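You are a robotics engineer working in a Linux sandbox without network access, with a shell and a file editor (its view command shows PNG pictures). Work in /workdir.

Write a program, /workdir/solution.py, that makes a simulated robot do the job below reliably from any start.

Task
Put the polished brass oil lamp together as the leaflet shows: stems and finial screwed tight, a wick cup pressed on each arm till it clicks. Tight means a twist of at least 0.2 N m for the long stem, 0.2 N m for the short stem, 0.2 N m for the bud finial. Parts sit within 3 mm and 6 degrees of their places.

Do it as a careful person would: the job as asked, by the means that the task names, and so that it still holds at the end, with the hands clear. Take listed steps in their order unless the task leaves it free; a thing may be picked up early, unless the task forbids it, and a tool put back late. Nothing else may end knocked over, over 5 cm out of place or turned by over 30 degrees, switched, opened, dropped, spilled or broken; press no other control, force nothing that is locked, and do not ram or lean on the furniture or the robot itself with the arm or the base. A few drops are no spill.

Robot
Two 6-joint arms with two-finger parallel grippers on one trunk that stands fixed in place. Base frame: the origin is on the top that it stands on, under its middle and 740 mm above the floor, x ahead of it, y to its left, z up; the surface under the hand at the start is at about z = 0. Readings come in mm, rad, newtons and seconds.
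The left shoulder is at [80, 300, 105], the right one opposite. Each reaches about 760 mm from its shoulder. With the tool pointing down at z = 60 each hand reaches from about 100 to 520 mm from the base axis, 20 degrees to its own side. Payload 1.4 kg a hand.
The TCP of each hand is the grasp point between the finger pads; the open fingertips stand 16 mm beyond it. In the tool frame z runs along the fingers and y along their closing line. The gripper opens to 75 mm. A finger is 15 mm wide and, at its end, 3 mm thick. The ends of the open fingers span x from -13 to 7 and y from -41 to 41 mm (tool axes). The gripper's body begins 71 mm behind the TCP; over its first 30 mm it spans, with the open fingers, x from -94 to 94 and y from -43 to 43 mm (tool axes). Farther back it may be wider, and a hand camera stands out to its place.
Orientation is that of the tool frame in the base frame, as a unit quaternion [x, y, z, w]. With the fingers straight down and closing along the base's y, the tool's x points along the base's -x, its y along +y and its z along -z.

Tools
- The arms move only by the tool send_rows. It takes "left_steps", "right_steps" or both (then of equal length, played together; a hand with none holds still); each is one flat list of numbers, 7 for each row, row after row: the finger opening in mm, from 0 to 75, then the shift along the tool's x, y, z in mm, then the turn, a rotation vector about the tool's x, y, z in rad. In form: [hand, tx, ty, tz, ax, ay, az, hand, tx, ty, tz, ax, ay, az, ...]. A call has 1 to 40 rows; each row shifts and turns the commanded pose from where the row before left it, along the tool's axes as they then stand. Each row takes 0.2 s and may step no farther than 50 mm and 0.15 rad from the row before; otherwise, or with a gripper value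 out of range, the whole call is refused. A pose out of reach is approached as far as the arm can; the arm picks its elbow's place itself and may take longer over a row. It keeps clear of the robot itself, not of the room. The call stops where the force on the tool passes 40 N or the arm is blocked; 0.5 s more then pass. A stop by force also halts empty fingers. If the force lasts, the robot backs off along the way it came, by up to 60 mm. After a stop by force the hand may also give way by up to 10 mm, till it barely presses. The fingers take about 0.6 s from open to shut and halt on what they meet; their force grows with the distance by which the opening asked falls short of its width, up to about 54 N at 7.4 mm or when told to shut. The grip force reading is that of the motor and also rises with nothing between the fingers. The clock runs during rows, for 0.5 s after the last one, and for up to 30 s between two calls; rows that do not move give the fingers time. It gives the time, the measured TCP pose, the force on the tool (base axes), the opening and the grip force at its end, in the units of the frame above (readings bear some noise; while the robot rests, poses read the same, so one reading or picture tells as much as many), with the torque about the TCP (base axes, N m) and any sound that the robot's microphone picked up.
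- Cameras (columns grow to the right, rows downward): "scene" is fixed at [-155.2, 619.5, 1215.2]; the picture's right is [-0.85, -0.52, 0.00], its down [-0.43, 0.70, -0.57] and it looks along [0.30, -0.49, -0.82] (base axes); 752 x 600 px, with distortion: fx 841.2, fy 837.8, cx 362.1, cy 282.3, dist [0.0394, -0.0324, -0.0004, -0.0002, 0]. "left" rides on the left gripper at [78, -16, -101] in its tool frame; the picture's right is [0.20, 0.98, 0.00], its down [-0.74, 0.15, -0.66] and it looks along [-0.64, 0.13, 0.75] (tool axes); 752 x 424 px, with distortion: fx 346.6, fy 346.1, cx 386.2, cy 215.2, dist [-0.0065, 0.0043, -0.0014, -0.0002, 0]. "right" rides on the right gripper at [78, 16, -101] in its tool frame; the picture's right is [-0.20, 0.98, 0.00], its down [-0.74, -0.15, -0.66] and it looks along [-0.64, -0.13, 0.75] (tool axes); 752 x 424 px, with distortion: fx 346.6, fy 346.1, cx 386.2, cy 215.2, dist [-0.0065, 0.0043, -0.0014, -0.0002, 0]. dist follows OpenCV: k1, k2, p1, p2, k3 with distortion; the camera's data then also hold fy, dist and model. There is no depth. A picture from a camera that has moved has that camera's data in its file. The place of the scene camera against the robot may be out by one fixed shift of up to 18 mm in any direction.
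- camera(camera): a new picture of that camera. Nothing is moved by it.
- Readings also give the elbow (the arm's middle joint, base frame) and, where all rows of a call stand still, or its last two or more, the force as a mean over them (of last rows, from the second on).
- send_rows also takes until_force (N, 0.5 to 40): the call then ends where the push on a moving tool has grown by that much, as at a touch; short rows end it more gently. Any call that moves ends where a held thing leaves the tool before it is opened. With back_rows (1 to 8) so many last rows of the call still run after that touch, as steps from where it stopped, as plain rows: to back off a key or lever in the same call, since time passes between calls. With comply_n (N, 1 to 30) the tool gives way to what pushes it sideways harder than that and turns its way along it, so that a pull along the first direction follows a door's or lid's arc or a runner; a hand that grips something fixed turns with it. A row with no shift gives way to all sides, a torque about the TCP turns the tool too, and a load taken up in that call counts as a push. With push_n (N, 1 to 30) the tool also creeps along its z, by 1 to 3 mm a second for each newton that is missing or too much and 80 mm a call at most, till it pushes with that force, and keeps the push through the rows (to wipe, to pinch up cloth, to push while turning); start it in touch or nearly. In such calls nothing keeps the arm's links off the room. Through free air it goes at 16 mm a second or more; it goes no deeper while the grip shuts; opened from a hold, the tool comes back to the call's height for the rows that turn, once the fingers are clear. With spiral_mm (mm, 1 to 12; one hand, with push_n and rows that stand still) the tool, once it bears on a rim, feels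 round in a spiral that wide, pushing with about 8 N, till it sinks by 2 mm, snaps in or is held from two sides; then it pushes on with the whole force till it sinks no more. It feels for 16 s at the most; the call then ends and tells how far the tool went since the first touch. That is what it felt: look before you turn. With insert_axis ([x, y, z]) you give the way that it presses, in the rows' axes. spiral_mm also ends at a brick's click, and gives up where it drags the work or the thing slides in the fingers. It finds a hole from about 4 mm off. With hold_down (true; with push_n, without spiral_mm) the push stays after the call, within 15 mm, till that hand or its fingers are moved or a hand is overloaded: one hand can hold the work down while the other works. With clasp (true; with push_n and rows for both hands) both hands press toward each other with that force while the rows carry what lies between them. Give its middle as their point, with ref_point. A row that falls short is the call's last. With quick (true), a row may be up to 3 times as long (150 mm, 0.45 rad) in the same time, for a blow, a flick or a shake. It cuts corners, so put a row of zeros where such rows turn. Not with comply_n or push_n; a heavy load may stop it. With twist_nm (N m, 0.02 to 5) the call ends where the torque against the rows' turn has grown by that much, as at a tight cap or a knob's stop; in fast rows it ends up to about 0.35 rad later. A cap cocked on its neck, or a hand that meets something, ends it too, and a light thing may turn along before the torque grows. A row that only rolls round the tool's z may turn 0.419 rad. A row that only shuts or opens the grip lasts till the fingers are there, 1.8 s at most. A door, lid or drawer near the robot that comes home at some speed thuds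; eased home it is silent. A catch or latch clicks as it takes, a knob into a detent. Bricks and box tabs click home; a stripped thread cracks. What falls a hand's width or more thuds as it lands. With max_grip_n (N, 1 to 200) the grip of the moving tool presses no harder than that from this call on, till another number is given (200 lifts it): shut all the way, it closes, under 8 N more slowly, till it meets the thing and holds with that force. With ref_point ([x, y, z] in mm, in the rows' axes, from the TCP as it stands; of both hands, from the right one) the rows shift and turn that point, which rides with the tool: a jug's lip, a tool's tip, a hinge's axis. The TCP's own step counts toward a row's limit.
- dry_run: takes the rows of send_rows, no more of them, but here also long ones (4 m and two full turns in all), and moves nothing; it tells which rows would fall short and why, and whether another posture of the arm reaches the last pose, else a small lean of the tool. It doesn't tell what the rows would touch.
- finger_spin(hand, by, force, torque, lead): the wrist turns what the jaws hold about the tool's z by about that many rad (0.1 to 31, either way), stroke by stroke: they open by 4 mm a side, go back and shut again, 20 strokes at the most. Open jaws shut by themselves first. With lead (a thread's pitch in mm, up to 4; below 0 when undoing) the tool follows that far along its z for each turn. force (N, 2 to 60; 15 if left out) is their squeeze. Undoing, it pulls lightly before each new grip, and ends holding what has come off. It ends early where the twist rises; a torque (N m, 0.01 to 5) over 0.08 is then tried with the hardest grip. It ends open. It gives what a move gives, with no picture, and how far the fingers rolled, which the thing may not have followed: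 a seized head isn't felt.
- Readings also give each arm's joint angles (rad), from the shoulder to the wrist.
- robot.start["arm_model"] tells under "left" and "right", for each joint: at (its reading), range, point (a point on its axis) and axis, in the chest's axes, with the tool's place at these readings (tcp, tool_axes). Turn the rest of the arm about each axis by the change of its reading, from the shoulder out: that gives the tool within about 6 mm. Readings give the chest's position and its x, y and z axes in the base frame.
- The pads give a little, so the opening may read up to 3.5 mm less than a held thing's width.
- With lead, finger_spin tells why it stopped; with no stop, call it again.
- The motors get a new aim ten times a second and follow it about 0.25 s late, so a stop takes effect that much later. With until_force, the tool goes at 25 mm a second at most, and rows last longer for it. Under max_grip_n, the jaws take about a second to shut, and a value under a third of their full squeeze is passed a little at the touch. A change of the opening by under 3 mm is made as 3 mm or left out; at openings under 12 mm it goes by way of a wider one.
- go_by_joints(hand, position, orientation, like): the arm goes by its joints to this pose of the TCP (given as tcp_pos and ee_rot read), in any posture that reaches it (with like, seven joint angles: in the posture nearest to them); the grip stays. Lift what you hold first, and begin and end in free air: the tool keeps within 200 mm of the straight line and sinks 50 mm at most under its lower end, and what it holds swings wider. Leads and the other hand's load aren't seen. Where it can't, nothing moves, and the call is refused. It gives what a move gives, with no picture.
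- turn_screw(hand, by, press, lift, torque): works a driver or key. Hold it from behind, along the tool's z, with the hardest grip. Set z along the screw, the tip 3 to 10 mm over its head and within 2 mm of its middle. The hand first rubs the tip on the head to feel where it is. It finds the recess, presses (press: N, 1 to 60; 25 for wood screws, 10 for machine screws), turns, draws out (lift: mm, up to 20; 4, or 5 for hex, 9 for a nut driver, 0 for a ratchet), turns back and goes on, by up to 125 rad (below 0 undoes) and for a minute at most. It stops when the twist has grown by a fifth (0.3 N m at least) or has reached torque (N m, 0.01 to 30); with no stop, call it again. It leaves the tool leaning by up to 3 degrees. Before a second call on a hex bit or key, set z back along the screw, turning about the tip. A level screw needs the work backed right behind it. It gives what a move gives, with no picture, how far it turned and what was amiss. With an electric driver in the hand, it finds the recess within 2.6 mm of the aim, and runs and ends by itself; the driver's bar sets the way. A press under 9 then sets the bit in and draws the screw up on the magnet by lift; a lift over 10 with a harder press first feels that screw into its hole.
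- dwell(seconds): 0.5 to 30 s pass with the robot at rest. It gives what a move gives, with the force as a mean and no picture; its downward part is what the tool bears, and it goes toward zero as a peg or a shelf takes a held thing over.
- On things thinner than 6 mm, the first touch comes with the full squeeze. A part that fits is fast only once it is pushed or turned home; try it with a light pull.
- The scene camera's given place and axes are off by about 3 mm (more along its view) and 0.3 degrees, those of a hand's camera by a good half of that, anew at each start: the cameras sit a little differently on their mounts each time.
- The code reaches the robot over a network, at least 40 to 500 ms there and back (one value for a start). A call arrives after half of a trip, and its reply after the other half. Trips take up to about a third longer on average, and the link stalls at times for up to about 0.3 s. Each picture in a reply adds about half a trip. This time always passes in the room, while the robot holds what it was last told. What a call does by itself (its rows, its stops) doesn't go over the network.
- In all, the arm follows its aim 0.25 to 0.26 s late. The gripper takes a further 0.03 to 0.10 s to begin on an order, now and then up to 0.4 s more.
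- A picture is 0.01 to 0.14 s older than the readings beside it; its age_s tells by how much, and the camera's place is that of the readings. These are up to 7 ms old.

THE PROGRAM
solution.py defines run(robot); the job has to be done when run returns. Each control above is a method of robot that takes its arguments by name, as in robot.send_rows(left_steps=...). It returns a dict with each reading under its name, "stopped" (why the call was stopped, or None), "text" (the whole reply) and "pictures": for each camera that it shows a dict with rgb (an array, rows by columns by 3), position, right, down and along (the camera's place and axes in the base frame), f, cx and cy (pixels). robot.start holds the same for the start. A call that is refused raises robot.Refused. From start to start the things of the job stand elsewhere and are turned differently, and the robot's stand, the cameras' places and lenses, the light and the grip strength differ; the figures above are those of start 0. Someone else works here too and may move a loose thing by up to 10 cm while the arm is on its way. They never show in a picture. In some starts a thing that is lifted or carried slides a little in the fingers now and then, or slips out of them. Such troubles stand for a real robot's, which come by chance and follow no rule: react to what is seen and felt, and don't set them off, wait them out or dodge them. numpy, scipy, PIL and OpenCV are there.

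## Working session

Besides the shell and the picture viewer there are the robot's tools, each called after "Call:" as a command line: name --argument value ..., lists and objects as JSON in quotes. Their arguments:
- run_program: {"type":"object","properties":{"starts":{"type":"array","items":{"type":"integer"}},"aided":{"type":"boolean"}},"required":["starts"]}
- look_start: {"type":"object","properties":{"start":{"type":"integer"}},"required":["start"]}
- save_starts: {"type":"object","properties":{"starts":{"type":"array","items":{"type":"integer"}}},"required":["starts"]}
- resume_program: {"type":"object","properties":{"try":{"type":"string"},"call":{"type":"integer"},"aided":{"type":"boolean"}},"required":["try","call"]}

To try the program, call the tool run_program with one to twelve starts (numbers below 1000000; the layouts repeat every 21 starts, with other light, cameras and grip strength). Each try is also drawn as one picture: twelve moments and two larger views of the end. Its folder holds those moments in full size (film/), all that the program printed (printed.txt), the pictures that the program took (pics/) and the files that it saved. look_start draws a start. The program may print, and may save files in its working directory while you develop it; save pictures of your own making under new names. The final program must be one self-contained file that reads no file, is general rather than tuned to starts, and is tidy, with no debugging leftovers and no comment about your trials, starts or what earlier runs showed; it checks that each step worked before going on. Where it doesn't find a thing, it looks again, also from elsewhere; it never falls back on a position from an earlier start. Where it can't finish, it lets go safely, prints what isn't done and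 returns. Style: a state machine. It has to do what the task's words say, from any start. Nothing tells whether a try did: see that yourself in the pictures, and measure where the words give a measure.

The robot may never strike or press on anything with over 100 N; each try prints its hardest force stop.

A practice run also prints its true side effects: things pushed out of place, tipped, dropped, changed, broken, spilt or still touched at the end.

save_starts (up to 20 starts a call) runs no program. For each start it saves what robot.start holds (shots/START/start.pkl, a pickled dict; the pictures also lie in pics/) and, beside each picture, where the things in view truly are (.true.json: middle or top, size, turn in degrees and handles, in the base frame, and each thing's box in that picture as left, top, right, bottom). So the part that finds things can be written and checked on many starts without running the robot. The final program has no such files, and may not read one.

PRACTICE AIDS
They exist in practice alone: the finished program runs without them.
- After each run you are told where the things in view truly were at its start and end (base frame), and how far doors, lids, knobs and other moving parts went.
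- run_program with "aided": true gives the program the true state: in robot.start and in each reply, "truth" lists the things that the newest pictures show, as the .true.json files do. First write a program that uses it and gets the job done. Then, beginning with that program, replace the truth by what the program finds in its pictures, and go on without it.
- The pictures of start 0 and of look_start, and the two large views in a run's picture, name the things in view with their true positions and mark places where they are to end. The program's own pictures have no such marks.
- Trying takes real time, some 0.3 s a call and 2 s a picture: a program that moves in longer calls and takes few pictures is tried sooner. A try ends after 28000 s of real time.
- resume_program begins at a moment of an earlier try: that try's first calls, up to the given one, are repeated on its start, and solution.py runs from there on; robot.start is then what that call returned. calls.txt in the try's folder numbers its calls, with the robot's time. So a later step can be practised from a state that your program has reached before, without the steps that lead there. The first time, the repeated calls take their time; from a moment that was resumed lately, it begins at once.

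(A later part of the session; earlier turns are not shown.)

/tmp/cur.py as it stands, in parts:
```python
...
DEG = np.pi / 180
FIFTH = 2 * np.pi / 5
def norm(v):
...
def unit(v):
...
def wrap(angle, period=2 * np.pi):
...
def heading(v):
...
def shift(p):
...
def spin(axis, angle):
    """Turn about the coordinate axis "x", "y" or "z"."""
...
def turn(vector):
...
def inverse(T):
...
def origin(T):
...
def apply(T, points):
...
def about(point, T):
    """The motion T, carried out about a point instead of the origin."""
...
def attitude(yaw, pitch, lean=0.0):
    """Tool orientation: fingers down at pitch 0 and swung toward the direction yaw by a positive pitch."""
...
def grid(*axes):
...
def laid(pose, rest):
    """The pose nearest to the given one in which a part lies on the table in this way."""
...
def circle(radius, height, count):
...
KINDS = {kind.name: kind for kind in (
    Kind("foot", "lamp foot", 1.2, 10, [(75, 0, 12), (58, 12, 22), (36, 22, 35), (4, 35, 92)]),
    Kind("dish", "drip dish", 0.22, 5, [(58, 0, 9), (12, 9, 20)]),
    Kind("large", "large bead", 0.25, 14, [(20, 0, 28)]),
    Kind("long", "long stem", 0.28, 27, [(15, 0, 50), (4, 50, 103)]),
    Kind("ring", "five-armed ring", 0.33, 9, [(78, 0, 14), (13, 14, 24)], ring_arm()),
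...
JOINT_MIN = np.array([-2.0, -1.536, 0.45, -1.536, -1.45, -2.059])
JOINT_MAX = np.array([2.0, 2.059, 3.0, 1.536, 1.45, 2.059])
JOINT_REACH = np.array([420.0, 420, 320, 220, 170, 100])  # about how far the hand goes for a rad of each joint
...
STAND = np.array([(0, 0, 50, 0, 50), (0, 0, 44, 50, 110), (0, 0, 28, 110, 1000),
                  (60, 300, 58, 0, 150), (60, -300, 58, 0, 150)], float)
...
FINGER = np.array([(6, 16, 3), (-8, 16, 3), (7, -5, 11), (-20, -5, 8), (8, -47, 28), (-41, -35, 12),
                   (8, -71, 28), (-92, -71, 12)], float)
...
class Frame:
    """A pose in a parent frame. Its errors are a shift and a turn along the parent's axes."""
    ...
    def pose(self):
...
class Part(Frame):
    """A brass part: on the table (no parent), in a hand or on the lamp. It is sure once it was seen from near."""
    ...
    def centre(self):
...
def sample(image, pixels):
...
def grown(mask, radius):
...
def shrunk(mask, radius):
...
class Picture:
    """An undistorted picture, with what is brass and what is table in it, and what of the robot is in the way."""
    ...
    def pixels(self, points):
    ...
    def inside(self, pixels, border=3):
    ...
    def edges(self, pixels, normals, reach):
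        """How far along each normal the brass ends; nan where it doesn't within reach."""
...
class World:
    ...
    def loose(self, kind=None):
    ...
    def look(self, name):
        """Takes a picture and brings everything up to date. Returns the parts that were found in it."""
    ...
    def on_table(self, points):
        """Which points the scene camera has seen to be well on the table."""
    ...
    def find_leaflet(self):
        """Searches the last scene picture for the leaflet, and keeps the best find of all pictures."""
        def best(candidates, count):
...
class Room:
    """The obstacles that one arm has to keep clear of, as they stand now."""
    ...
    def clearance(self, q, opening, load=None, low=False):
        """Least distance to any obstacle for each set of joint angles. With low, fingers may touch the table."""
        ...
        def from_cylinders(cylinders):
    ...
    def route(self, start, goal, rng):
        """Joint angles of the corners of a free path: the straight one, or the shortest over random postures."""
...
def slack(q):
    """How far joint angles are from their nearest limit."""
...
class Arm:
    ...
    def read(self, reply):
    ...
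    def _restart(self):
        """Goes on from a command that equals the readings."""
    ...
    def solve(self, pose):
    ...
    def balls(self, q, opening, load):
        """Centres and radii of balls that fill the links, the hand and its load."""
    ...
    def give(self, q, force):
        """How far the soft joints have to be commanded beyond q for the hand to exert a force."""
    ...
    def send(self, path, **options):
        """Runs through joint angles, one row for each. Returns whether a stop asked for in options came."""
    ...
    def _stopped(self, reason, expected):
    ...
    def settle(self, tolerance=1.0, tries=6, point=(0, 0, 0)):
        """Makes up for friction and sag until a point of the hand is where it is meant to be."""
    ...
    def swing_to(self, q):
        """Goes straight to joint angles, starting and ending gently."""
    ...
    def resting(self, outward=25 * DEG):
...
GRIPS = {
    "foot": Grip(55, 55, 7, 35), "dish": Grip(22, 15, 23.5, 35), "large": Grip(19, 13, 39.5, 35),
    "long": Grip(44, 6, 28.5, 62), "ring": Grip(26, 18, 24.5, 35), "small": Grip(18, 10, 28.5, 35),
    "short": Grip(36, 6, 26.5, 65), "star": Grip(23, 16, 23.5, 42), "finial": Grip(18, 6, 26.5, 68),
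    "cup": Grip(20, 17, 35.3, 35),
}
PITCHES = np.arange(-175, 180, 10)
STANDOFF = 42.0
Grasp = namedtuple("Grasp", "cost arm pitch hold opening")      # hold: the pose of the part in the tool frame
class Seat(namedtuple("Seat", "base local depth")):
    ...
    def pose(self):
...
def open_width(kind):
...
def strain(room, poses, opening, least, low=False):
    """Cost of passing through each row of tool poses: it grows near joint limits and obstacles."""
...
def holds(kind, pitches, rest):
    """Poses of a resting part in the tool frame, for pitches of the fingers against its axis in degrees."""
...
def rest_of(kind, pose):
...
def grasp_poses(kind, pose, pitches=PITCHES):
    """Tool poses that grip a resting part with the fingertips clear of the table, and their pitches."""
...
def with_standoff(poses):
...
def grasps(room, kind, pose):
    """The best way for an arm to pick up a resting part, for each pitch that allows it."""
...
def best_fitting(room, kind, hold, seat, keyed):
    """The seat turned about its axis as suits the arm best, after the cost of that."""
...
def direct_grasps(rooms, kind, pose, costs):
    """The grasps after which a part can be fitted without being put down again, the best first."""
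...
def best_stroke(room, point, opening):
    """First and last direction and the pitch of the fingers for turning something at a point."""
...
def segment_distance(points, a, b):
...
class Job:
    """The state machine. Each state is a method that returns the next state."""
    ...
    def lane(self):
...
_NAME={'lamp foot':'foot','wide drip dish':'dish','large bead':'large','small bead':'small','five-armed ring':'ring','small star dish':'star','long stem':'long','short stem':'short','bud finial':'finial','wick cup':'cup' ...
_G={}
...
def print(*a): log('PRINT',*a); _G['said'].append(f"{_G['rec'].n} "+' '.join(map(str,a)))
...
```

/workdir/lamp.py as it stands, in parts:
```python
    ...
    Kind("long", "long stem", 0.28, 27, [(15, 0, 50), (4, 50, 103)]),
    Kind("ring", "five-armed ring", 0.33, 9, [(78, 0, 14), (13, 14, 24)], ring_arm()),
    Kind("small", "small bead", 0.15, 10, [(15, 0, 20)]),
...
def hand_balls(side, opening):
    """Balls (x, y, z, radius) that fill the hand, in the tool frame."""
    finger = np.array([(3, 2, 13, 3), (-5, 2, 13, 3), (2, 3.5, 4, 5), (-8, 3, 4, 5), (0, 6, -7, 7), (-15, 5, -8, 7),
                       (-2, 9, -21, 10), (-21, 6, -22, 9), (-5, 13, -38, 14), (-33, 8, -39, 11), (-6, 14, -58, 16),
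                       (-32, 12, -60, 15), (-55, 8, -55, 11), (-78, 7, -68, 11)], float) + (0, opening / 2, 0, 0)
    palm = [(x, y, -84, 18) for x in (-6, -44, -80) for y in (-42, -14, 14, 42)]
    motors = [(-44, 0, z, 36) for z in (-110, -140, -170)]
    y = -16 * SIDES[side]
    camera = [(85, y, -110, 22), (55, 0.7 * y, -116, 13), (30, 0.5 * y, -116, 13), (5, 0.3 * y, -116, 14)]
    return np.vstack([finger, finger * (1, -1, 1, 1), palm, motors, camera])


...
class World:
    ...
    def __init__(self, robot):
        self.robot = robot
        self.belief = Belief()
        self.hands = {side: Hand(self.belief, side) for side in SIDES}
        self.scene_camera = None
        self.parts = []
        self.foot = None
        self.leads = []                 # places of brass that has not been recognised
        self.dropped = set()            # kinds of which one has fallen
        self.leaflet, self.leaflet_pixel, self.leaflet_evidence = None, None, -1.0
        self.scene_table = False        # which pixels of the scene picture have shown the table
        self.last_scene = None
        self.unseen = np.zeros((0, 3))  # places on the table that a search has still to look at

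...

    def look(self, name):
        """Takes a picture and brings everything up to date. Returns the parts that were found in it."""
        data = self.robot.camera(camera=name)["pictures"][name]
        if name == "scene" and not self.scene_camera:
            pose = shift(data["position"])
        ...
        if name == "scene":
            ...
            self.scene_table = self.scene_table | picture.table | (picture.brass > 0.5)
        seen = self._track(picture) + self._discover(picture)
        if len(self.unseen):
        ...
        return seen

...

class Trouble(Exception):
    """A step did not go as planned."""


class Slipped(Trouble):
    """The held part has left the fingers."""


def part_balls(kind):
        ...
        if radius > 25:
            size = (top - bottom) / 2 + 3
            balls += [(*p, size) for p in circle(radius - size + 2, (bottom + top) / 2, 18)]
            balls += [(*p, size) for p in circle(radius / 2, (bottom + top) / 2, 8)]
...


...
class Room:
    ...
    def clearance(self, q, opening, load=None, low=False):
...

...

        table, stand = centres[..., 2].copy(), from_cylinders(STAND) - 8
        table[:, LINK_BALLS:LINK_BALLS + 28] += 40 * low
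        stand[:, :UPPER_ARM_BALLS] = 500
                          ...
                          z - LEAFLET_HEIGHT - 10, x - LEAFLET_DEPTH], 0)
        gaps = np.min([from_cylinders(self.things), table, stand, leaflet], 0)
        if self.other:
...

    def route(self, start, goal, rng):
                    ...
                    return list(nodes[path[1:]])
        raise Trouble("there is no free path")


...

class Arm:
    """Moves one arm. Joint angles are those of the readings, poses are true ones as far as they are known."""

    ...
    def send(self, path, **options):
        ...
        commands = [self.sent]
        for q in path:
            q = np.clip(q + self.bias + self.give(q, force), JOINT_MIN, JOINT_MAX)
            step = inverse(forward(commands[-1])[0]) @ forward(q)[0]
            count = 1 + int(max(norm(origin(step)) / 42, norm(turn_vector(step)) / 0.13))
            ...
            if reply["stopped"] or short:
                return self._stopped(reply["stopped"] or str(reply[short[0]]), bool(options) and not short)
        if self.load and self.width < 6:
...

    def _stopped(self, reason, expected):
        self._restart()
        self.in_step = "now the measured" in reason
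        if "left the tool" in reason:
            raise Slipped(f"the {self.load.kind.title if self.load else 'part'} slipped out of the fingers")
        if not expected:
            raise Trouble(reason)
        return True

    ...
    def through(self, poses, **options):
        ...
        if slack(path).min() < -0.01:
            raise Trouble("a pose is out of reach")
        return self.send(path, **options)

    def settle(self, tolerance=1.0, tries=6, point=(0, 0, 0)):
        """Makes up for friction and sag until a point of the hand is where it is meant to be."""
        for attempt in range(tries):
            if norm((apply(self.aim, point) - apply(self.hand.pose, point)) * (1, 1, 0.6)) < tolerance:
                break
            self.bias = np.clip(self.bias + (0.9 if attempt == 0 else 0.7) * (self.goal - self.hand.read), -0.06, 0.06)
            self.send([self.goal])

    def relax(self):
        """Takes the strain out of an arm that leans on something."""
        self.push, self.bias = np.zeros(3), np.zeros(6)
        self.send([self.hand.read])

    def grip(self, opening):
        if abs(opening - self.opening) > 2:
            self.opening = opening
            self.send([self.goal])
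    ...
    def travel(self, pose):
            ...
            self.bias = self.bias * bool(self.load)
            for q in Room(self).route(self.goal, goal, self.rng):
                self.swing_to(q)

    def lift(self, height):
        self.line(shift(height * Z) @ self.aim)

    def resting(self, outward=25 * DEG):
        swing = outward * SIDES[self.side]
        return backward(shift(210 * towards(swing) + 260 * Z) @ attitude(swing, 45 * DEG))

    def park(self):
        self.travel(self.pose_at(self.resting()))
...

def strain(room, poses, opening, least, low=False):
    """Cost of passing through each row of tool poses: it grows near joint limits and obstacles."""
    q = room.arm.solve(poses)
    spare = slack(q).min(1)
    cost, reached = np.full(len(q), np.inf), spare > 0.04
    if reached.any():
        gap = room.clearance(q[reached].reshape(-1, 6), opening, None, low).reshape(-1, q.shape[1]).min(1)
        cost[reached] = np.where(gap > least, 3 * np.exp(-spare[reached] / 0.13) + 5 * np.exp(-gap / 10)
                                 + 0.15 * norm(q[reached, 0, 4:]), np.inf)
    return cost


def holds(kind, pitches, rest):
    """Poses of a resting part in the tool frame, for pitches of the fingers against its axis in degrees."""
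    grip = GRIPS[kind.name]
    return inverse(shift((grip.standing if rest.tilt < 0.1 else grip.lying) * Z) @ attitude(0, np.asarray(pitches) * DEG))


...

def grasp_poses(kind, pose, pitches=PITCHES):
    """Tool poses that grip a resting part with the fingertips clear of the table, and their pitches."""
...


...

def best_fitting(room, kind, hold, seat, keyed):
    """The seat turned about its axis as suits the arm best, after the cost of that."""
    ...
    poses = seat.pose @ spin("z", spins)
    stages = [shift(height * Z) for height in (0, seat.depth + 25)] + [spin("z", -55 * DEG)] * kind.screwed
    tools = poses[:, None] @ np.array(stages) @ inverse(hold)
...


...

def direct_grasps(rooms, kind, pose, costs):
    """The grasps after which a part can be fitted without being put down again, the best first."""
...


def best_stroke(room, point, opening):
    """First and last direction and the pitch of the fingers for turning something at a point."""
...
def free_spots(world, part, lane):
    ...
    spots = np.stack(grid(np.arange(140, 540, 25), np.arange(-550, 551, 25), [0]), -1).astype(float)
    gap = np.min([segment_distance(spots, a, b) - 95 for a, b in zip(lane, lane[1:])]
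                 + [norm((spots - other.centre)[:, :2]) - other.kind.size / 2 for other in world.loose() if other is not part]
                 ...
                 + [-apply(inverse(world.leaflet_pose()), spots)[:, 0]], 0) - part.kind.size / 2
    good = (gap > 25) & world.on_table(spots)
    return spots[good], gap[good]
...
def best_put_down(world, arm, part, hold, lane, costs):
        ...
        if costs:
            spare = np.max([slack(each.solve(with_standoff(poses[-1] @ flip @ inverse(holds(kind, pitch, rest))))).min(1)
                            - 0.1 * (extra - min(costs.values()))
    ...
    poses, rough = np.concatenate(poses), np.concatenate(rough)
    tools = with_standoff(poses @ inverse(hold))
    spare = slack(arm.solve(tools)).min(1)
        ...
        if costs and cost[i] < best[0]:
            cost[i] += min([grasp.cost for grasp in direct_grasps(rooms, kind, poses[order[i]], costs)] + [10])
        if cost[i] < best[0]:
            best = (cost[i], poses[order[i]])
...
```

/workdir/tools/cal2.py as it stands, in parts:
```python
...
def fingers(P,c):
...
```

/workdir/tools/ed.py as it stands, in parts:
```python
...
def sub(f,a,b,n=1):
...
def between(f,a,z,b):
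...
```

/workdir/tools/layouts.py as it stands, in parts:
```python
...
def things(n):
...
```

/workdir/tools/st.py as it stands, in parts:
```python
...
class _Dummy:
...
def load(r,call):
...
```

View /workdir/my/m1.png

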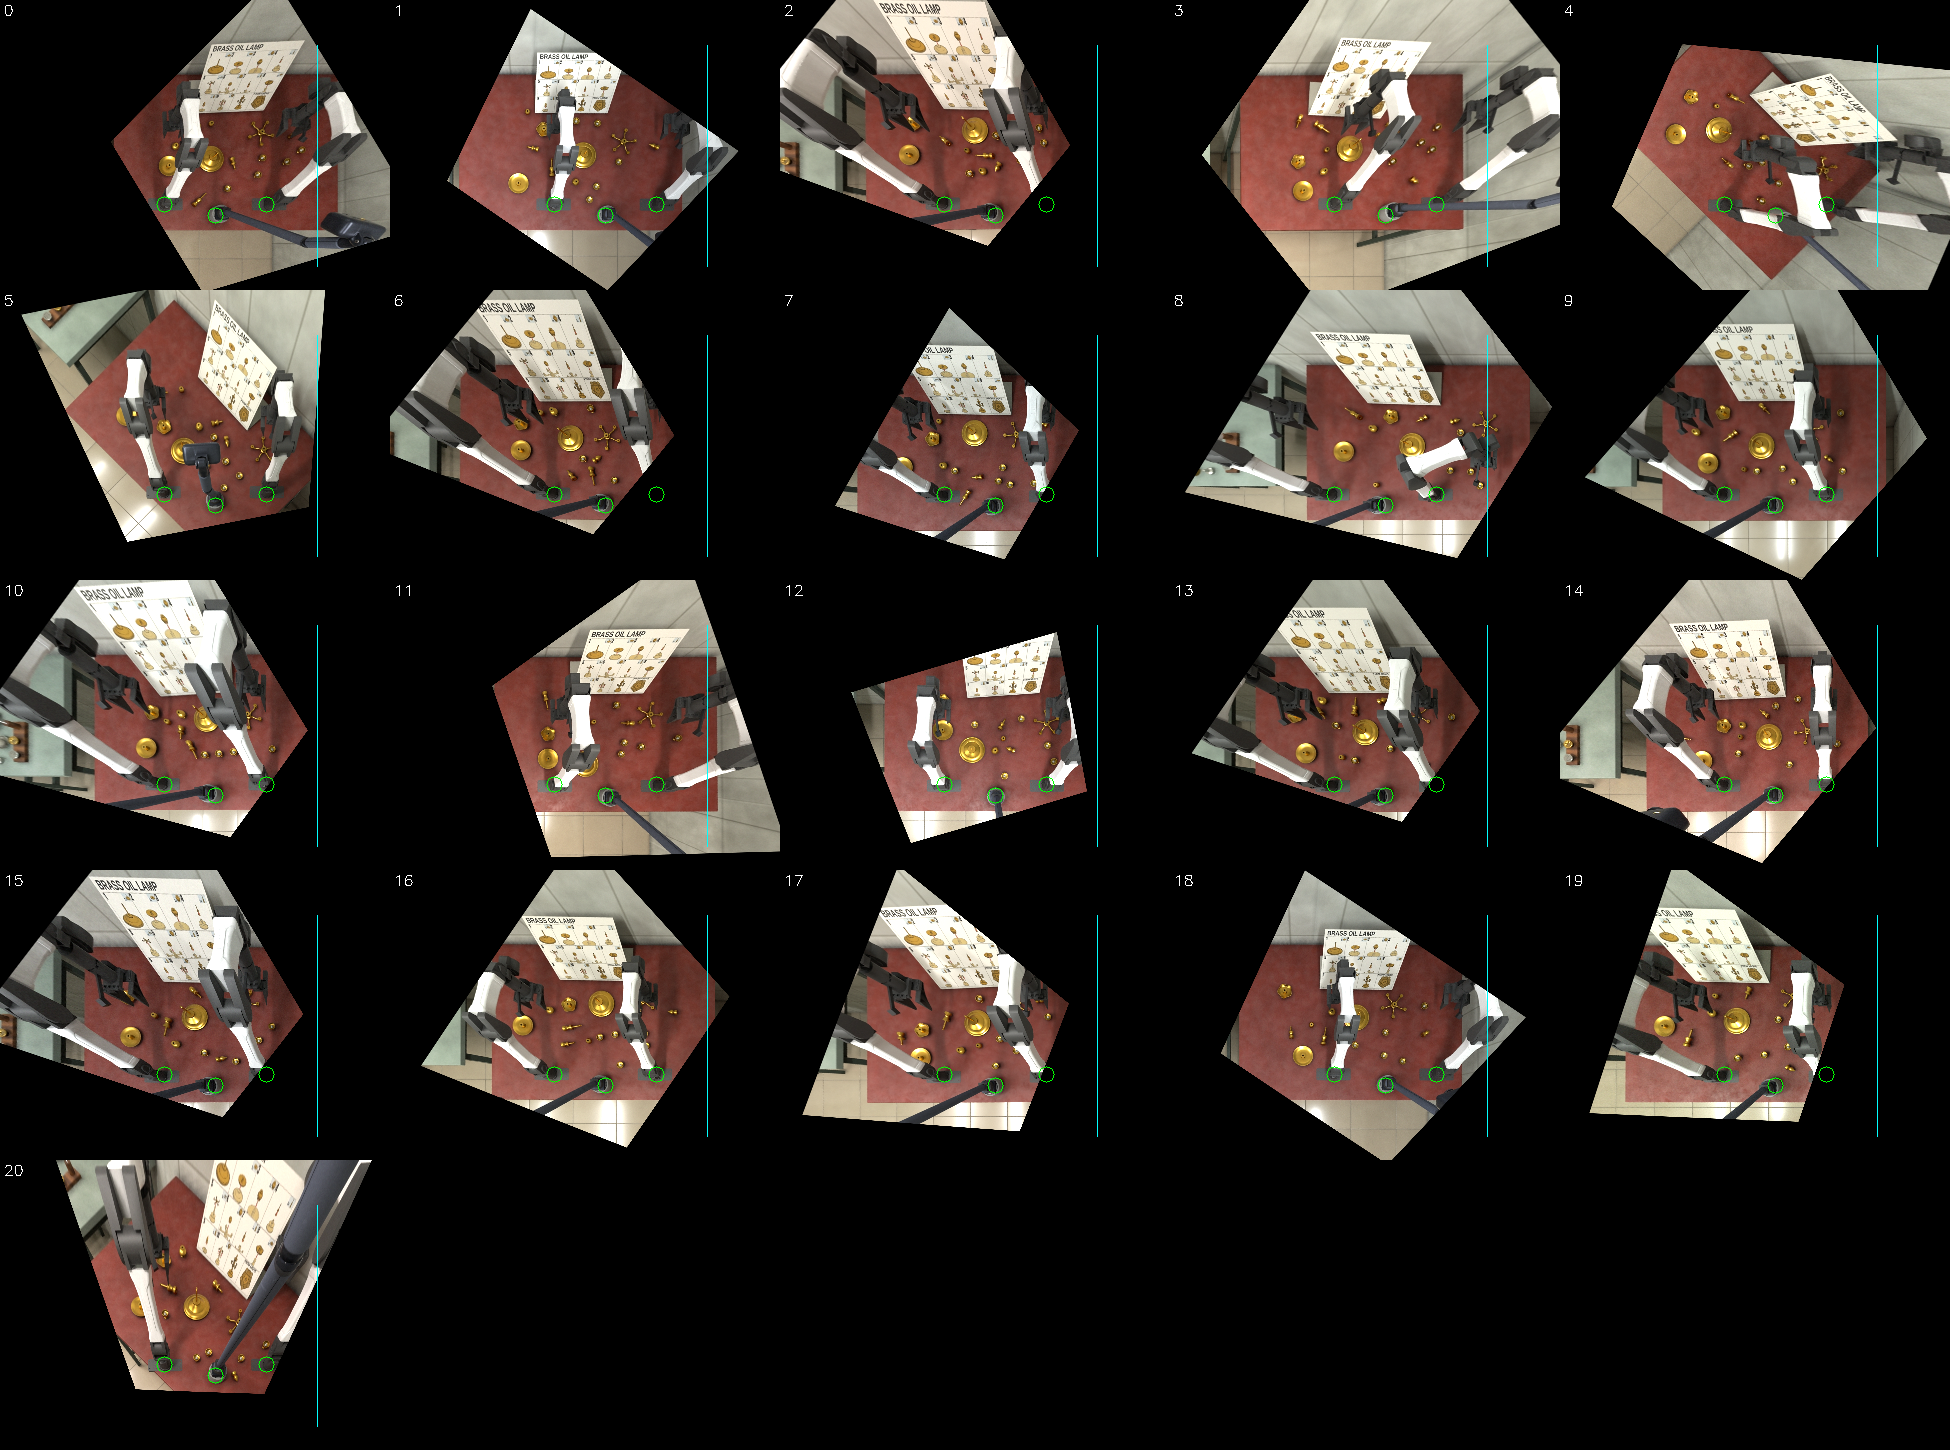

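```bash
cd /workdir && cat > tools/fake.py <<'E'
"a Job filled from the truth of a saved start (exec inside tools/py)"
from layouts import things
class _R:
    class Refused(Exception): pass
    def __init__(s,S): s.start=S
    def camera(s,camera): return s.start
def tpose(t):
    k=KINDS[_NAME[t['name']]]; c=np.array(t['centre'],float)
    if t['tilt']>45:
        r=k.usual_rest; P=spin('z',t['yaw']*DEG)@spin('y',r.tilt); return k,shift((c-P[:3,2]*k.height/2)*(1,1,0)+r.height*Z)@P
    return k,shift(c*(1,1,0))@spin('z',(t['yaw']+18)*DEG)
def fake(n):
    _G['rec']=_Dummy(); _G['out']=io.StringIO(); _G['said']=[]
    S=pickle.load(open(f'/workdir/shots/{n}/start.pkl','rb')); job=_G['job']=Job(_R(S)); W=job.world
    W._discover=lambda p:[]; W.look('scene'); T=things(n)
    if n+21<40: T+=[t for t in things(n+21) if not any(u['name']==t['name'] and norm(np.array(u['centre'])-t['centre'])<20 for u in T)]
    for t in T:
        if t['name']=='leaflet':
            a=wrap(t['yaw']*DEG+np.pi/2,np.pi); W.leaflet=shift(np.array(t['centre'])*(1,1,0))@spin('z',a)@shift(-96*X); W.leaflet_pixel=W.last_scene.pixels(origin(W.leaflet)); continue
        k,P=tpose(t); p=Part(W.belief,k,P,[1]*6); p.sure=True; W.parts.append(p)
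        if k.name=='foot': W.foot=p
    if W.leaflet is None: W.find_leaflet()
    if hasattr(W,'find_table'): W.find_table()
    return job
E
tools/py <<'E'
exec(open('/workdir/tools/fake.py').read())
for n in range(21):
    job=fake(n); W=job.world; out=[]
    for p in W.loose():
        rooms=[Room(a,[p],alone=True) for a in job.arms]
        g=[x for r in rooms for x in grasps(r,p.kind,p.pose)]
        if g and min(x.cost for x in g)<4: continue
        s=f"{p.kind.name}{p.centre[:2].round()} "+(f"cost {min(x.cost for x in g):.1f}" if g else 'NONE')
        if p.kind.screwed:
          for h in (6,p.kind.balance,{'long':45,'short':34,'finial':30}[p.kind.name]):
            sp,fl,pi=grid(np.arange(-60,61,5)*DEG,[0,np.pi],PITCHES)
            T=p.pose@spin('z',sp+fl)@shift(h*Z)@attitude(0,pi*DEG)@shift(-8*Z)
            ok=(np.max([slack(a.solve(with_standoff(T))).min(1) for a in job.arms],0)>0.04)&(T[:,2,2]<-np.cos(58*DEG))
            s+=f' h{h}:'+(f"{np.abs(sp[ok]).min()/DEG:.0f}" if ok.any() else '-')
        out.append(s)
    print(n,len(W.parts),out)
E
```

```text
0 14 []
1 14 ['small[591. 453.] cost 4.6']
2 14 []
3 14 []
4 13 ['star[696. 503.] NONE', 'long[683. 244.] NONE h6:20 h27:20 h45:20']
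5 14 ['long[624. 321.] NONE h6:20 h27:20 h45:20']
6 13 []
7 14 []
8 14 []
9 14 []
10 14 []
11 14 []
12 14 []
13 14 []
14 14 ['finial[ 544. -318.] NONE h6:5 h20:5 h30:0']
15 14 []
16 14 []
17 14 []
18 14 []
19 13 []
20 14 ['large[703. 197.] NONE', 'finial[ -18. -104.] NONE h6:0 h20:0 h30:0']
```

```bash
cd /workdir && cat tools/ed.py; grep -h " check " runs/025_start[013]/trace.txt | grep -v STATE | awk '{print $3,$4}' | sort | uniq -c | tr '\n' ' '; tools/e <<'E'
sub('e','''        self.scene_table = False        # which pixels of the scene picture have shown the table
''','''        self.scene_table = False        # which pixels of the scene picture have shown the table
        self.table_axes = self.table_ends = None
''')
sub('e','''            self.scene_table = self.scene_table | picture.table | (picture.brass > 0.5)
''','''            self._find_table(picture)
''')
between('e','    def on_table(self, points):','    def find_leaflet','''    def _find_table(self, picture):
        """Takes as the table the rectangle round all that was seen of it which holds the least of anything else."""
        self.scene_table |= picture.table & (picture.redness > 0.6 * np.percentile(picture.redness[picture.table], 80))
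        places = np.stack(np.meshgrid(np.arange(-600, 1400, 10), np.arange(-1200, 1200, 10), [0]), -1)[:, :, 0]
        pixels = picture.pixels(places)
        shown = picture.inside(pixels)
        table = shown & (sample(self.scene_table.astype(np.uint8), pixels) > 0)
        _, labels, stats, _ = cv2.connectedComponentsWithStats(grown(shrunk(table, 3), 3).astype(np.uint8))
        points = np.vstack([places[(labels > 0) & (stats[labels, cv2.CC_STAT_AREA] > 300)][:, :2], STAND[:, :2]])
        corners, others = points[ConvexHull(points).vertices], places[shown & ~table][:, :2]
        choices = []
        for axes in spin("z", np.arange(-45, 45) * DEG)[:, :2, :2]:
            low, high = (corners @ axes).min(0), (corners @ axes).max(0)
            choices.append((((others @ axes > low) & (others @ axes < high)).all(1).sum(), axes, (low, high)))
        _, self.table_axes, self.table_ends = min(choices, key=lambda choice: choice[0])

    def from_edge(self, points):
        """How far points are inside the edge of the table."""
        along, (low, high) = points[..., :2] @ self.table_axes, self.table_ends
        for part in self.loose():
            if part.sure:
                place = part.centre[:2] @ self.table_axes
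                low, high = np.minimum(low, place - 20), np.maximum(high, place + 20)
        return np.minimum(along - low, high - along).min(-1)

''')
sub('d','''        self.table = ((red - green) / (red + green + 6) > 0.115) & (gold < 0.2)
''','''        self.redness = (red - green) / (red + green + 6)
        self.table = (self.redness > 0.115) & (gold < 0.2)
''')
E
tools/py <<'E'
exec(open('/workdir/tools/fake.py').read())
for m in range(21):
    s=''
    for n in (m,m+21):
        if n>39: continue
        t=time.time(); W=fake(n).world; s+=f" | {n} a={heading(W.table_axes[:,0])/DEG:.0f} {W.table_ends[0].round()} {W.table_ends[1].round()} size {(W.table_ends[1]-W.table_ends[0]).round()}"
    print(s.replace('. ',' ').replace('.]',']'))
E
```

```text
import glob
def sub(f,a,b,n=1):
    f=glob.glob(f'/workdir/src/{f}_*.py')[0] if len(f)==1 else f
    s=open(f).read(); assert s.count(a)==1 or n==0 and a in s,(f,s.count(a),a); open(f,'w').write(s.replace(a,b))
def between(f,a,z,b):
    "replaces from a up to (not including) z"
    f=glob.glob(f'/workdir/src/{f}_*.py')[0] if len(f)==1 else f
    s=open(f).read(); assert s.count(a)==1,(f,s.count(a),a); i=s.index(a); j=s.index(z,i+len(a)) if z else len(s); open(f,'w').write(s[:i]+b+s[j:])
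      3 dish True       3 large True       3 long True       3 ring True       3 short True       3 small True       3 star True  | 0 a=0 [ -80 -710] [820 600] size [ 900 1310] | 21 a=21 [-206 -871] [623 346] size [ 829 1216]
 | 1 a=0 [ -80 -450] [820 860] size [ 900 1310] | 22 a=0 [ -80 -450] [820 860] size [ 900 1310]
 | 2 a=0 [ -10 -430] [820 760] size [ 830 1190] | 23 a=-38 [-349 -199] [ 380 1012] size [ 728 1212]
 | 3 a=0 [ -80 -450] [820 850] size [ 900 1300] | 24 a=0 [ -90 -450] [810 840] size [ 900 1290]
 | 4 a=-45 [-290 -247] [ 615 1054] size [ 905 1301] | 25 a=-45 [-297 -255] [ 615 1061] size [ 912 1315]
 | 5 a=-45 [-226 -290] [ 679 1025] size [ 905 1315] | 26 a=-45 [-240 -170] [658 990] size [ 898 1160]
 | 6 a=-10 [-102 -285] [610 964] size [ 712 1249] | 27 a=-8 [-104 -289] [607 931] size [ 711 1220]
 | 7 a=15 [-166 -578] [706 788] size [ 872 1365] | 28 a=0 [-130 -490] [750 820] size [ 880 1310]
 | 8 a=0 [ -80 -850] [820 460] size [ 900 1310] | 29 a=0 [ -80 -870] [820 440] size [ 900 1310]
 | 9 a=0 [ -80 -650] [820 660] size [ 900 1310] | 30 a=0 [ -80 -640] [820 660] size [ 900 1300]
 | 10 a=0 [ -80 -530] [700 710] size [ 780 1240] | 31 a=0 [ -90 -560] [770 720] size [ 860 1280]
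 | 11 a=0 [ -90 -650] [810 650] size [ 900 1300] | 32 a=0 [ -90 -650] [810 650] size [ 900 1300]
 | 12 a=0 [ -90 -440] [810 650] size [ 900 1090] | 33 a=0 [ -90 -650] [810 640] size [ 900 1290]
 | 13 a=0 [ -90 -540] [810 760] size [ 900 1300] | 34 a=12 [ -99 -636] [740 615] size [ 839 1251]
 | 14 a=0 [ -90 -540] [810 760] size [ 900 1300] | 35 a=0 [ -90 -550] [830 780] size [ 920 1330]
 | 15 a=0 [ -90 -510] [810 770] size [ 900 1280] | 36 a=0 [ -90 -550] [810 740] size [ 900 1290]
 | 16 a=0 [ -80 -640] [820 670] size [ 900 1310] | 37 a=0 [ -80 -530] [820 640] size [ 900 1170]
 | 17 a=0 [-100 -420] [800 750] size [ 900 1170] | 38 a=0 [ -70 -440] [610 760] size [ 680 1200]
 | 18 a=0 [ -80 -440] [820 860] size [ 900 1300] | 39 a=-12 [-186 -281] [532 946] size [ 718 1227]
 | 19 a=17 [-124 -359] [775 856] size [ 899 1215]
 | 20 a=-45 [-240 -269] [672 990] size [ 912 1259]
```

```bash
cd /workdir && tools/e <<'E'
between('e','    def _find_table(self, picture):','    def from_edge','''    def _find_table(self, picture):
        """Takes as the table that rectangle round all that was seen of it which its edges follow best."""
        self.scene_table |= picture.table & (picture.redness > 0.6 * np.percentile(picture.redness[picture.table], 80))
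        places = np.stack(np.meshgrid(np.arange(-600, 1400, 10), np.arange(-1200, 1200, 10), [0]), -1)[:, :, 0]
        pixels = picture.pixels(places)
        table = picture.inside(pixels) & (sample(self.scene_table.astype(np.uint8), pixels) > 0)
        _, labels, stats, _ = cv2.connectedComponentsWithStats(grown(shrunk(table, 3), 3).astype(np.uint8))
        table = (labels > 0) & (stats[labels, cv2.CC_STAT_AREA] > 300)
        points, inner = np.vstack([places[table][:, :2], STAND[:, :2]]), places[table & picture.inside(pixels, 25)][:, :2]
        choices = []
        for axes in spin("z", np.arange(-45, 45) * DEG)[:, :2, :2]:
            low, high = (points @ axes).min(0), (points @ axes).max(0)
            choices.append((((inner @ axes < low + 20) | (inner @ axes > high - 20)).sum(), axes, (low, high)))
        _, self.table_axes, self.table_ends = max(choices, key=lambda choice: choice[0])

''')
E
tools/py <<'E'
exec(open('/workdir/tools/fake.py').read())
for m in range(21):
    s=''
    for n in (m,m+21):
        if n>39: continue
        t=time.time(); job=fake(n); W=job.world; a=job.arms[1]; c,r=a.balls(a.hand.read,75,None); c2,r2=a.balls(a.resting(),75,None)
        s+=f" | {n} a={heading(W.table_axes[:,0])/DEG:.0f} {W.table_ends[0].round()} {W.table_ends[1].round()} home {(W.from_edge(c)-r).min():.0f} rest {(W.from_edge(c2)-r2).min():.0f}"
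    print(s.replace('. ',' ').replace('.]',']'))
E
```

```text
 | 0 a=0 [ -80 -710] [820 600] home 141 rest -31 | 21 a=1 [ -96 -720] [813 465] home 152 rest -19
 | 1 a=0 [ -80 -450] [820 860] home 86 rest -31 | 22 a=-1 [ -94 -443] [823 864] home 86 rest -12
 | 2 a=-1 [ -19 -423] [812 772] home 65 rest -88 | 23 a=1 [   0 -301] [820 741] home -51 rest -128
 | 3 a=0 [ -80 -450] [820 850] home 85 rest -31 | 24 a=1 [ -95 -456] [820 836] home 84 rest -20
 | 4 a=-45 [-290 -247] [ 615 1054] home 18 rest -18 | 25 a=-44 [-294 -255] [ 627 1060] home 28 rest -13
 | 5 a=-45 [-226 -290] [ 679 1025] home 96 rest 24 | 26 a=-45 [-240 -170] [658 990] home -24 rest -96
 | 6 a=-1 [ -37 -299] [746 863] home -59 rest -141 | 27 a=-1 [ -57 -299] [707 870] home -59 rest -141
 | 7 a=1 [-142 -488] [758 810] home 115 rest 27 | 28 a=1 [-132 -497] [764 812] home 124 rest 17
 | 8 a=0 [ -80 -850] [820 460] home 116 rest -31 | 29 a=0 [ -80 -870] [820 440] home 116 rest -31
 | 9 a=0 [ -80 -650] [820 660] home 141 rest -31 | 30 a=-1 [ -79 -636] [819 670] home 146 rest -27
 | 10 a=1 [ -83 -537] [694 708] home 140 rest -32 | 31 a=-1 [ -88 -554] [776 722] home 154 rest -19
 | 11 a=0 [ -90 -650] [810 650] home 151 rest -21 | 32 a=1 [ -95 -653] [819 643] home 151 rest -20
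 | 12 a=-1 [-100 -434] [816 661] home 76 rest -7 | 33 a=0 [ -90 -650] [810 640] home 151 rest -21
 | 13 a=0 [ -90 -540] [810 760] home 151 rest -21 | 34 a=-6 [ -74 -494] [852 767] home 165 rest -11
 | 14 a=-1 [-100 -534] [813 762] home 166 rest -7 | 35 a=1 [ -89 -558] [841 771] home 145 rest -26
 | 15 a=0 [ -90 -510] [810 770] home 146 rest -21 | 36 a=0 [ -90 -550] [810 740] home 151 rest -21
 | 16 a=0 [ -80 -640] [820 670] home 141 rest -31 | 37 a=1 [ -83 -538] [821 634] home 139 rest -33
 | 17 a=1 [ -93 -428] [810 751] home 56 rest -22 | 38 a=-1 [ -83 -431] [604 763] home 73 rest -24
 | 18 a=0 [ -80 -440] [820 860] home 76 rest -31 | 39 a=-1 [ -89 -299] [687 859] home -58 rest -141
 | 19 a=-1 [-105 -299] [812 882] home -59 rest -141
 | 20 a=-44 [-231 -271] [681 990] home 82 rest 3
```

```bash
cd /workdir && tools/e <<'E'
between('e','    def _find_table(self, picture):','    def find_leaflet','''    def _find_table(self, picture):
        """The table is taken to be a rectangle round all that was seen of it, turned to follow its edges."""
        places = np.stack(np.meshgrid(np.arange(-600, 1400, 10), np.arange(-1200, 1200, 10), [0]), -1)[:, :, 0]
        pixels, from_scene = picture.pixels(places), picture.camera is self.scene_camera
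        redness = sample(picture.redness * picture.table, pixels) * picture.inside(pixels)
        redness *= from_scene or unit(origin(picture.camera.pose) - places)[..., 2] > 0.68
        if not redness.any():
            return
        table = grown(shrunk(redness > 0.6 * np.percentile(redness[redness > 0], 80), 3), 3)
        _, labels, stats, _ = cv2.connectedComponentsWithStats(table.astype(np.uint8))
        table &= stats[labels, cv2.CC_STAT_AREA] > (300 if from_scene else 80)
        points = np.vstack([places[table][:, :2], self.table_corners])
        self.table_corners = points[ConvexHull(points).vertices]
        if from_scene:
            self.scene_table |= table & picture.inside(pixels, 25)

            def on_edges(axes):
                along, ends = places[self.scene_table][:, :2] @ axes, self.table_corners @ axes
                return ((along < ends.min(0) + 25) | (along > ends.max(0) - 25)).sum()

            self.table_axes = max(spin("z", np.arange(-45, 45) * DEG)[:, :2, :2], key=on_edges)

    def from_edge(self, points):
        """How far points are inside the edge of the table."""
        along, ends = points[..., :2] @ self.table_axes, self.table_corners @ self.table_axes
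        return np.minimum(along - ends.min(0), ends.max(0) - along).min(-1)

''')
sub('e','''        self.scene_table = False        # which pixels of the scene picture have shown the table
        self.table_axes = self.table_ends = None
''','''        self.scene_table = False        # where the scene camera has shown the table
        self.table_axes = np.eye(2)
        self.table_corners = (STAND[:, None, :2] + circle(60, 0, 8)[:, :2]).reshape(-1, 2)
''')
between('e','    def look(self, name):','        seen = self._track','''    def take_picture(self, name):
        data = self.robot.camera(camera=name)["pictures"][name]
        if name == "scene" and not self.scene_camera:
            pose = shift(data["position"])
            pose[:3, :3] = Rotation.from_matrix(np.c_[data["right"], data["down"], data["along"]]).as_matrix()
            self.scene_camera = Frame(self.belief, None, pose, [10, 10, 10, 0.006, 0.006, 0.006])
        picture = Picture(data, self.scene_camera if name == "scene" else self.hands[name].camera, list(self.hands.values()))
        if name == "scene":
            self.last_scene = picture
        self._find_table(picture)
        return picture

    def look(self, name):
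        """Takes a picture and brings everything up to date. Returns the parts that were found in it."""
        picture = self.take_picture(name)
''')
sub('/workdir/tools/fake.py',"    if hasattr(W,'find_table'): W.find_table()\n","    W.take_picture('left'); W.take_picture('right')\n")
E
tools/py <<'E'
exec(open('/workdir/tools/fake.py').read())
for m in range(21):
    s=''
    for n in (m,m+21):
        if n>39: continue
        job=fake(n); W=job.world; a=job.arms[1]; c,r=a.balls(a.resting(75*DEG),75,None); c2,r2=a.balls(a.resting(),75,None); e=W.table_corners@W.table_axes
        s+=f" | {n} a={heading(W.table_axes[:,0])/DEG:.0f} {e.min(0).round()} {e.max(0).round()} out {(W.from_edge(c)-r).min():.0f} rest {(W.from_edge(c2)-r2).min():.0f}"
    print(s.replace('. ',' ').replace('.]',']'))
t=time.time(); W._find_table(W.last_scene); print(time.time()-t); p=W.take_picture('left'); t=time.time(); W._find_table(p); print(time.time()-t)
E
```

```text
 | 0 a=0 [ -80 -710] [820 600] out 55 rest -31 | 21 a=0 [ -90 -710] [820 510] out 65 rest -21
 | 1 a=0 [ -80 -450] [820 860] out -82 rest -31 | 22 a=0 [ -80 -450] [820 850] out -82 rest -31
 | 2 a=0 [ -60 -520] [820 760] out -12 rest -51 | 23 a=0 [ -60 -520] [810 740] out -12 rest -51
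 | 3 a=0 [ -80 -460] [820 850] out -72 rest -31 | 24 a=0 [ -90 -460] [810 840] out -72 rest -21
 | 4 a=-45 [-290 -247] [ 615 1054] out -80 rest -18 | 25 a=-45 [-297 -255] [ 615 1061] out -73 rest -11
 | 5 a=-45 [-230 -290] [ 679 1025] out -38 rest 24 | 26 a=-45 [-240 -230] [658 990] out -98 rest -36
 | 6 a=0 [ -60 -430] [760 850] out -102 rest -51 | 27 a=-8 [-104 -386] [607 930] out -131 rest -22
 | 7 a=0 [-140 -510] [760 810] out -22 rest 29 | 28 a=0 [-130 -500] [750 820] out -32 rest 19
 | 8 a=0 [ -80 -850] [820 460] out 55 rest -31 | 29 a=0 [ -80 -870] [820 440] out 55 rest -31
 | 9 a=0 [ -80 -650] [820 660] out 55 rest -31 | 30 a=0 [ -80 -640] [820 660] out 55 rest -31
 | 10 a=0 [ -80 -530] [700 710] out -2 rest -31 | 31 a=-1 [ -89 -554] [776 722] out 23 rest -18
 | 11 a=0 [ -90 -650] [810 650] out 65 rest -21 | 32 a=0 [ -90 -650] [810 650] out 65 rest -21
 | 12 a=0 [ -90 -520] [810 650] out -12 rest -21 | 33 a=0 [ -90 -650] [810 640] out 65 rest -21
 | 13 a=0 [ -90 -540] [810 760] out 8 rest -21 | 34 a=-2 [ -78 -525] [832 737] out -4 rest -24
 | 14 a=0 [ -90 -540] [810 760] out 8 rest -21 | 35 a=0 [ -90 -550] [830 770] out 18 rest -21
 | 15 a=0 [ -90 -520] [810 770] out -12 rest -21 | 36 a=0 [ -90 -550] [810 740] out 18 rest -21
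 | 16 a=0 [ -80 -640] [820 670] out 55 rest -31 | 37 a=1 [ -83 -538] [821 634] out 5 rest -33
 | 17 a=0 [-100 -520] [800 750] out -12 rest -11 | 38 a=0 [ -70 -520] [610 760] out -12 rest -41
 | 18 a=0 [ -80 -440] [820 860] out -92 rest -31 | 39 a=0 [ -80 -450] [700 850] out -82 rest -31
 | 19 a=0 [ -90 -430] [810 880] out -102 rest -21
 | 20 a=-45 [-240 -269] [672 990] out -59 rest 3
0.019640445709228516
0.00423741340637207
```

```bash
cd /workdir && tools/e <<'E'
# ---- shapes, robot
sub('b','[(78, 0, 14), (13, 14, 24)]','[(78, 0, 21), (13, 14, 24)]')
sub('c','palm = [(x, y, -84, 18)','palm = [(x, y, -86, 21)')
# ---- arm
sub('f','''class Slipped(Trouble):''','''class NoWay(Trouble):
    """A motion was not begun because it cannot be carried out."""


class Slipped(Trouble):''')
sub('f','''            size = (top - bottom) / 2 + 3
''','''            size = min((top - bottom) / 2 + 3, 11)
''')
sub('f','''table, stand = centres[..., 2].copy(), from_cylinders(STAND) - 8
''','''table, stand = centres[..., 2].copy(), (from_cylinders(STAND) - 8 + radii) / 2
''')
sub('f','''table, stand, leaflet], 0)''','''table, stand, leaflet, self.arm.world.from_edge(centres) + OVERHANG], 0)''')
sub('f','''class Trouble(Exception):''','''OVERHANG = 140.0                        # farther beyond the table's edge there may be a wall


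class Trouble(Exception):''')
sub('f','raise Trouble("there is no free path")','raise NoWay("there is no free path")')
sub('f','raise Trouble("a pose is out of reach")','raise NoWay("a pose is out of reach")',0)
sub('f','''        for q in path:
            q = np.clip(q + self.bias + self.give(q, force), JOINT_MIN, JOINT_MAX)
''','''        for q in [self.sent] * int(slack(self.sent) < 0.005) + [q + self.bias + self.give(q, force) for q in path]:
            q = np.clip(q, JOINT_MIN + 0.01, JOINT_MAX - 0.01)
''')
sub('f','''    def _stopped(self, reason, expected):
        self._restart()
''','''    def _stopped(self, reason, expected):
        aim = self.aim
        self._restart()
''')
sub('f','''        if not expected:
            raise Trouble(reason)''','''        if not expected:
            self.world.bad_poses.append(aim)
            raise Trouble(reason)''')
sub('f','''bool(options) and not short)''','''"twist" in str(reply["stopped"]))''')
between('f','    def settle(self','    def relax','''    def settle(self, tolerance=1.0, tries=6, point=(0, 0, 0)):
        """Makes up for friction and sag until a point of the hand is where it is meant to be.
        Returns whether the hand is free to go there."""
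        before = np.inf
        for attempt in range(tries):
            error = norm((apply(self.aim, point) - apply(self.hand.pose, point)) * (1, 1, 0.6))
            if error < tolerance:
                break
            if error > max(5, 0.75 * before):
                return False
            before = error
            self.bias = np.clip(self.bias + (0.9 if attempt == 0 else 0.7) * (self.goal - self.hand.read), -MOST_BIAS, MOST_BIAS)
            self.send([self.goal])
        return True

''')
sub('f','''class Arm:''','''MOST_BIAS = np.array([0.03, 0.03, 0.03, 0.07, 0.06, 0.06])


class Arm:''')
sub('f','''            for q in Room(self).route(self.goal, goal, self.rng):
                self.swing_to(q)
''','''            for q in Room(self).route(self.goal, goal, self.rng):
                start = self.goal
                try:
                    self.swing_to(q)
                except Slipped:
                    raise
                except Trouble:
                    back = start - self.goal
                    self.swing_to(self.goal + back * 40 / max(40, norm(back * JOINT_REACH)))
                    raise
''')
sub('e','''        self.dropped = set() ''','''        self.bad_poses = []             # tool poses at which something has gone wrong
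        self.dropped = set() ''')
# ---- plan
between('g','def strain(room','def holds(','''def strain(room, poses, opening, least, low=False):
    """Cost of passing through each row of tool poses: it grows near joint limits, obstacles and earlier trouble."""
    q = room.arm.solve(poses)
    spare = slack(q).min(1)
    cost, reached = np.full(len(q), np.inf), spare > 0.04
    if reached.any():
        gap = room.clearance(q[reached].reshape(-1, 6), opening, None, low).reshape(-1, q.shape[1]).min(1)
        cost[reached] = np.where(gap > least, 3 * np.exp(-spare[reached] / 0.13) + 5 * np.exp(-gap / 10)
                                 + 0.15 * norm(q[reached, 0, 4:]), np.inf)
    for bad in room.arm.world.bad_poses:
        cost += 2 * np.exp(-norm(norm((poses - bad) / (0.35, 0.35, 0.35, 60)))).max(1)
    return cost


''')
between('g','def grasp_poses(','def best_fitting(','''def grasp_poses(kind, pose, pitches):
    """Tool poses that grip a resting part with the fingertips clear of the table, their pitches and how awkward
    they are. If no pitches are given, grasps that lean or reach out with the fingertips are among them."""
    rest, plain = rest_of(kind, pose), pitches is not None
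    if 0.1 < rest.tilt < 3:
        options = [0, np.pi], pitches if plain else PITCHES, [0] if plain else np.arange(-32, 33, 8) * DEG, [0]
    else:
        spins = sum(grid((np.arange(5) + 0.5) * FIFTH, [-0.15, 0, 0.15])) if kind.name == "ring" else np.arange(24) * 15 * DEG
        options = spins, pitches if plain else np.r_[PITCHES, 49, 52, 128, 131], [0], [0] if plain else [0, 7]
    spins, pitches, leans, reaches = grid(*options)
    poses = laid(pose, rest) @ spin("z", spins + leans) @ shift(-reaches[:, None] * X) @ inverse(holds(kind, pitches, rest))
    down = poses[:, 2, 2] < -np.cos(56 * DEG)
    poses, half = poses[down], GRIPS[kind.name].width / 2 + 5
    lowest = apply(poses, FINGER[:, [0, 2, 1]] * (1, 0, 1))[..., 2].min(1) - half * np.abs(poses[:, 2, 1])
    back = np.maximum(0, 1 - lowest) / poses[:, 2, 2]
    return poses @ shift(back[:, None] * Z), pitches[down], (10 * leans ** 2 + reaches / 7)[down]


def backed_off(poses, share=1.0):
    """Tool poses drawn back from a grasp on the table: up and toward the wrist, in the plane of the fingers."""
    way, across = STANDOFF * Z - 20 * poses[..., :3, 2] * (1, 1, 0), poses[..., :3, 1]
    return shift(share * (way - across * (way * across).sum(-1, keepdims=True))) @ poses


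def approach(poses, count=4):
    return np.stack([backed_off(poses, share) for share in np.linspace(0, 1, count)], 1)


def squared(hold, kind):
    """A hold as the closing fingers make it: the part's axis in the middle between them."""
    axis = unit(hold[:3, 2] * (1, 0, 1))
    hold = shift(-hold[1, 3] * Y) @ about(origin(hold), turn(np.cross(hold[:3, 2], axis))) @ hold
    return hold @ spin("z", -np.arctan2(hold[1, 0], hold[1, 1])) if kind.round else hold


def grasps(room, kind, pose, pitches=None):
    """The best way for an arm to pick up a resting part, for each pitch that allows it."""
    poses, pitches, awkward = grasp_poses(kind, pose, pitches)
    openings = open_width(kind) - np.array([0, 11])
    costs = np.array([strain(room, approach(poses), opening, 1, low=True) + 2 * i for i, opening in enumerate(openings)])
    cost = costs.min(0) + awkward
    best = [np.argmin(np.where(pitches == pitch, cost, np.inf)) for pitch in np.unique(pitches[np.isfinite(cost)])]
    return [Grasp(cost[i], room.arm, pitches[i], inverse(poses[i]) @ pose, openings[costs[:, i].argmin()]) for i in best]


''')
sub('g','for height in (0, seat.depth + 25)]','for height in np.linspace(0, seat.depth + 25, 3)]')
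between('g','def direct_grasps(','def best_stroke(','''def direct_grasps(found, costs):
    """Those grasps after which a part can be fitted without being put down again, the best first."""
    return sorted((grasp._replace(cost=grasp.cost + costs[grasp.arm, grasp.pitch] - min(costs.values()))
                   for grasp in found if (grasp.arm, grasp.pitch) in costs), key=lambda grasp: grasp.cost)


''')
sub('g','''    good = (gap > 25) & world.on_table(spots)''','''    good = (gap > 25) & (world.from_edge(spots) > part.kind.size / 2 + 40)''')
sub('g','''[segment_distance(spots, a, b) - 95 for a, b in zip(lane, lane[1:])]''','''[segment_distance(spots, *lane) - 95, norm(spots - lane[1]) - 125]''')
sub('g','each.solve(with_standoff(poses[-1] @ flip @ inverse(holds(kind, pitch, rest))))','each.solve(approach(poses[-1] @ flip @ inverse(holds(kind, pitch, rest)), 2))')
sub('g','tools = with_standoff(poses @ inverse(hold))','tools = approach(poses @ inverse(squared(hold, kind)), 3)')
sub('g','''            cost[i] += min([grasp.cost for grasp in direct_grasps(rooms, kind, poses[order[i]], costs)] + [10])
''','''            found = [grasp for room in rooms
                     for grasp in grasps(room, kind, poses[order[i]], [pitch for each, pitch in costs if each is room.arm])]
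            cost[i] += min([grasp.cost for grasp in direct_grasps(found, costs)] + [10])
''')
E
tools/py <<'E'
exec(open('/workdir/tools/fake.py').read())
t0=time.time()
for n in range(21):
    job=fake(n); W=job.world; out=[]
    for p in W.loose():
        rooms=[Room(a,[p],alone=True) for a in job.arms]
        g=sorted([x for r in rooms for x in grasps(r,p.kind,p.pose)],key=lambda x:x.cost)
        if g and g[0].cost<3.5: continue
        out.append(f"{p.kind.name}{p.centre[:2].round()} "+(f"cost {g[0].cost:.1f} pitch {g[0].pitch} lean {np.arcsin((p.pose@inverse(g[0].hold))[2,1])/DEG:.0f} o{g[0].opening} hold {origin(g[0].hold)}" if g else 'NONE'))
    if out: print(n,len(W.parts),out)
print(time.time()-t0)
E
```

```text
1 14 ['small[591. 453.] cost 4.0 pitch 45 lean -0 o50.5 hold [ 7.8 -0.  17.7]']
20 14 ['finial[ -18. -104.] cost 5.4 pitch -85 lean 16 o48.5 hold [-6.  -0.   8.9]']
46.72277069091797
```

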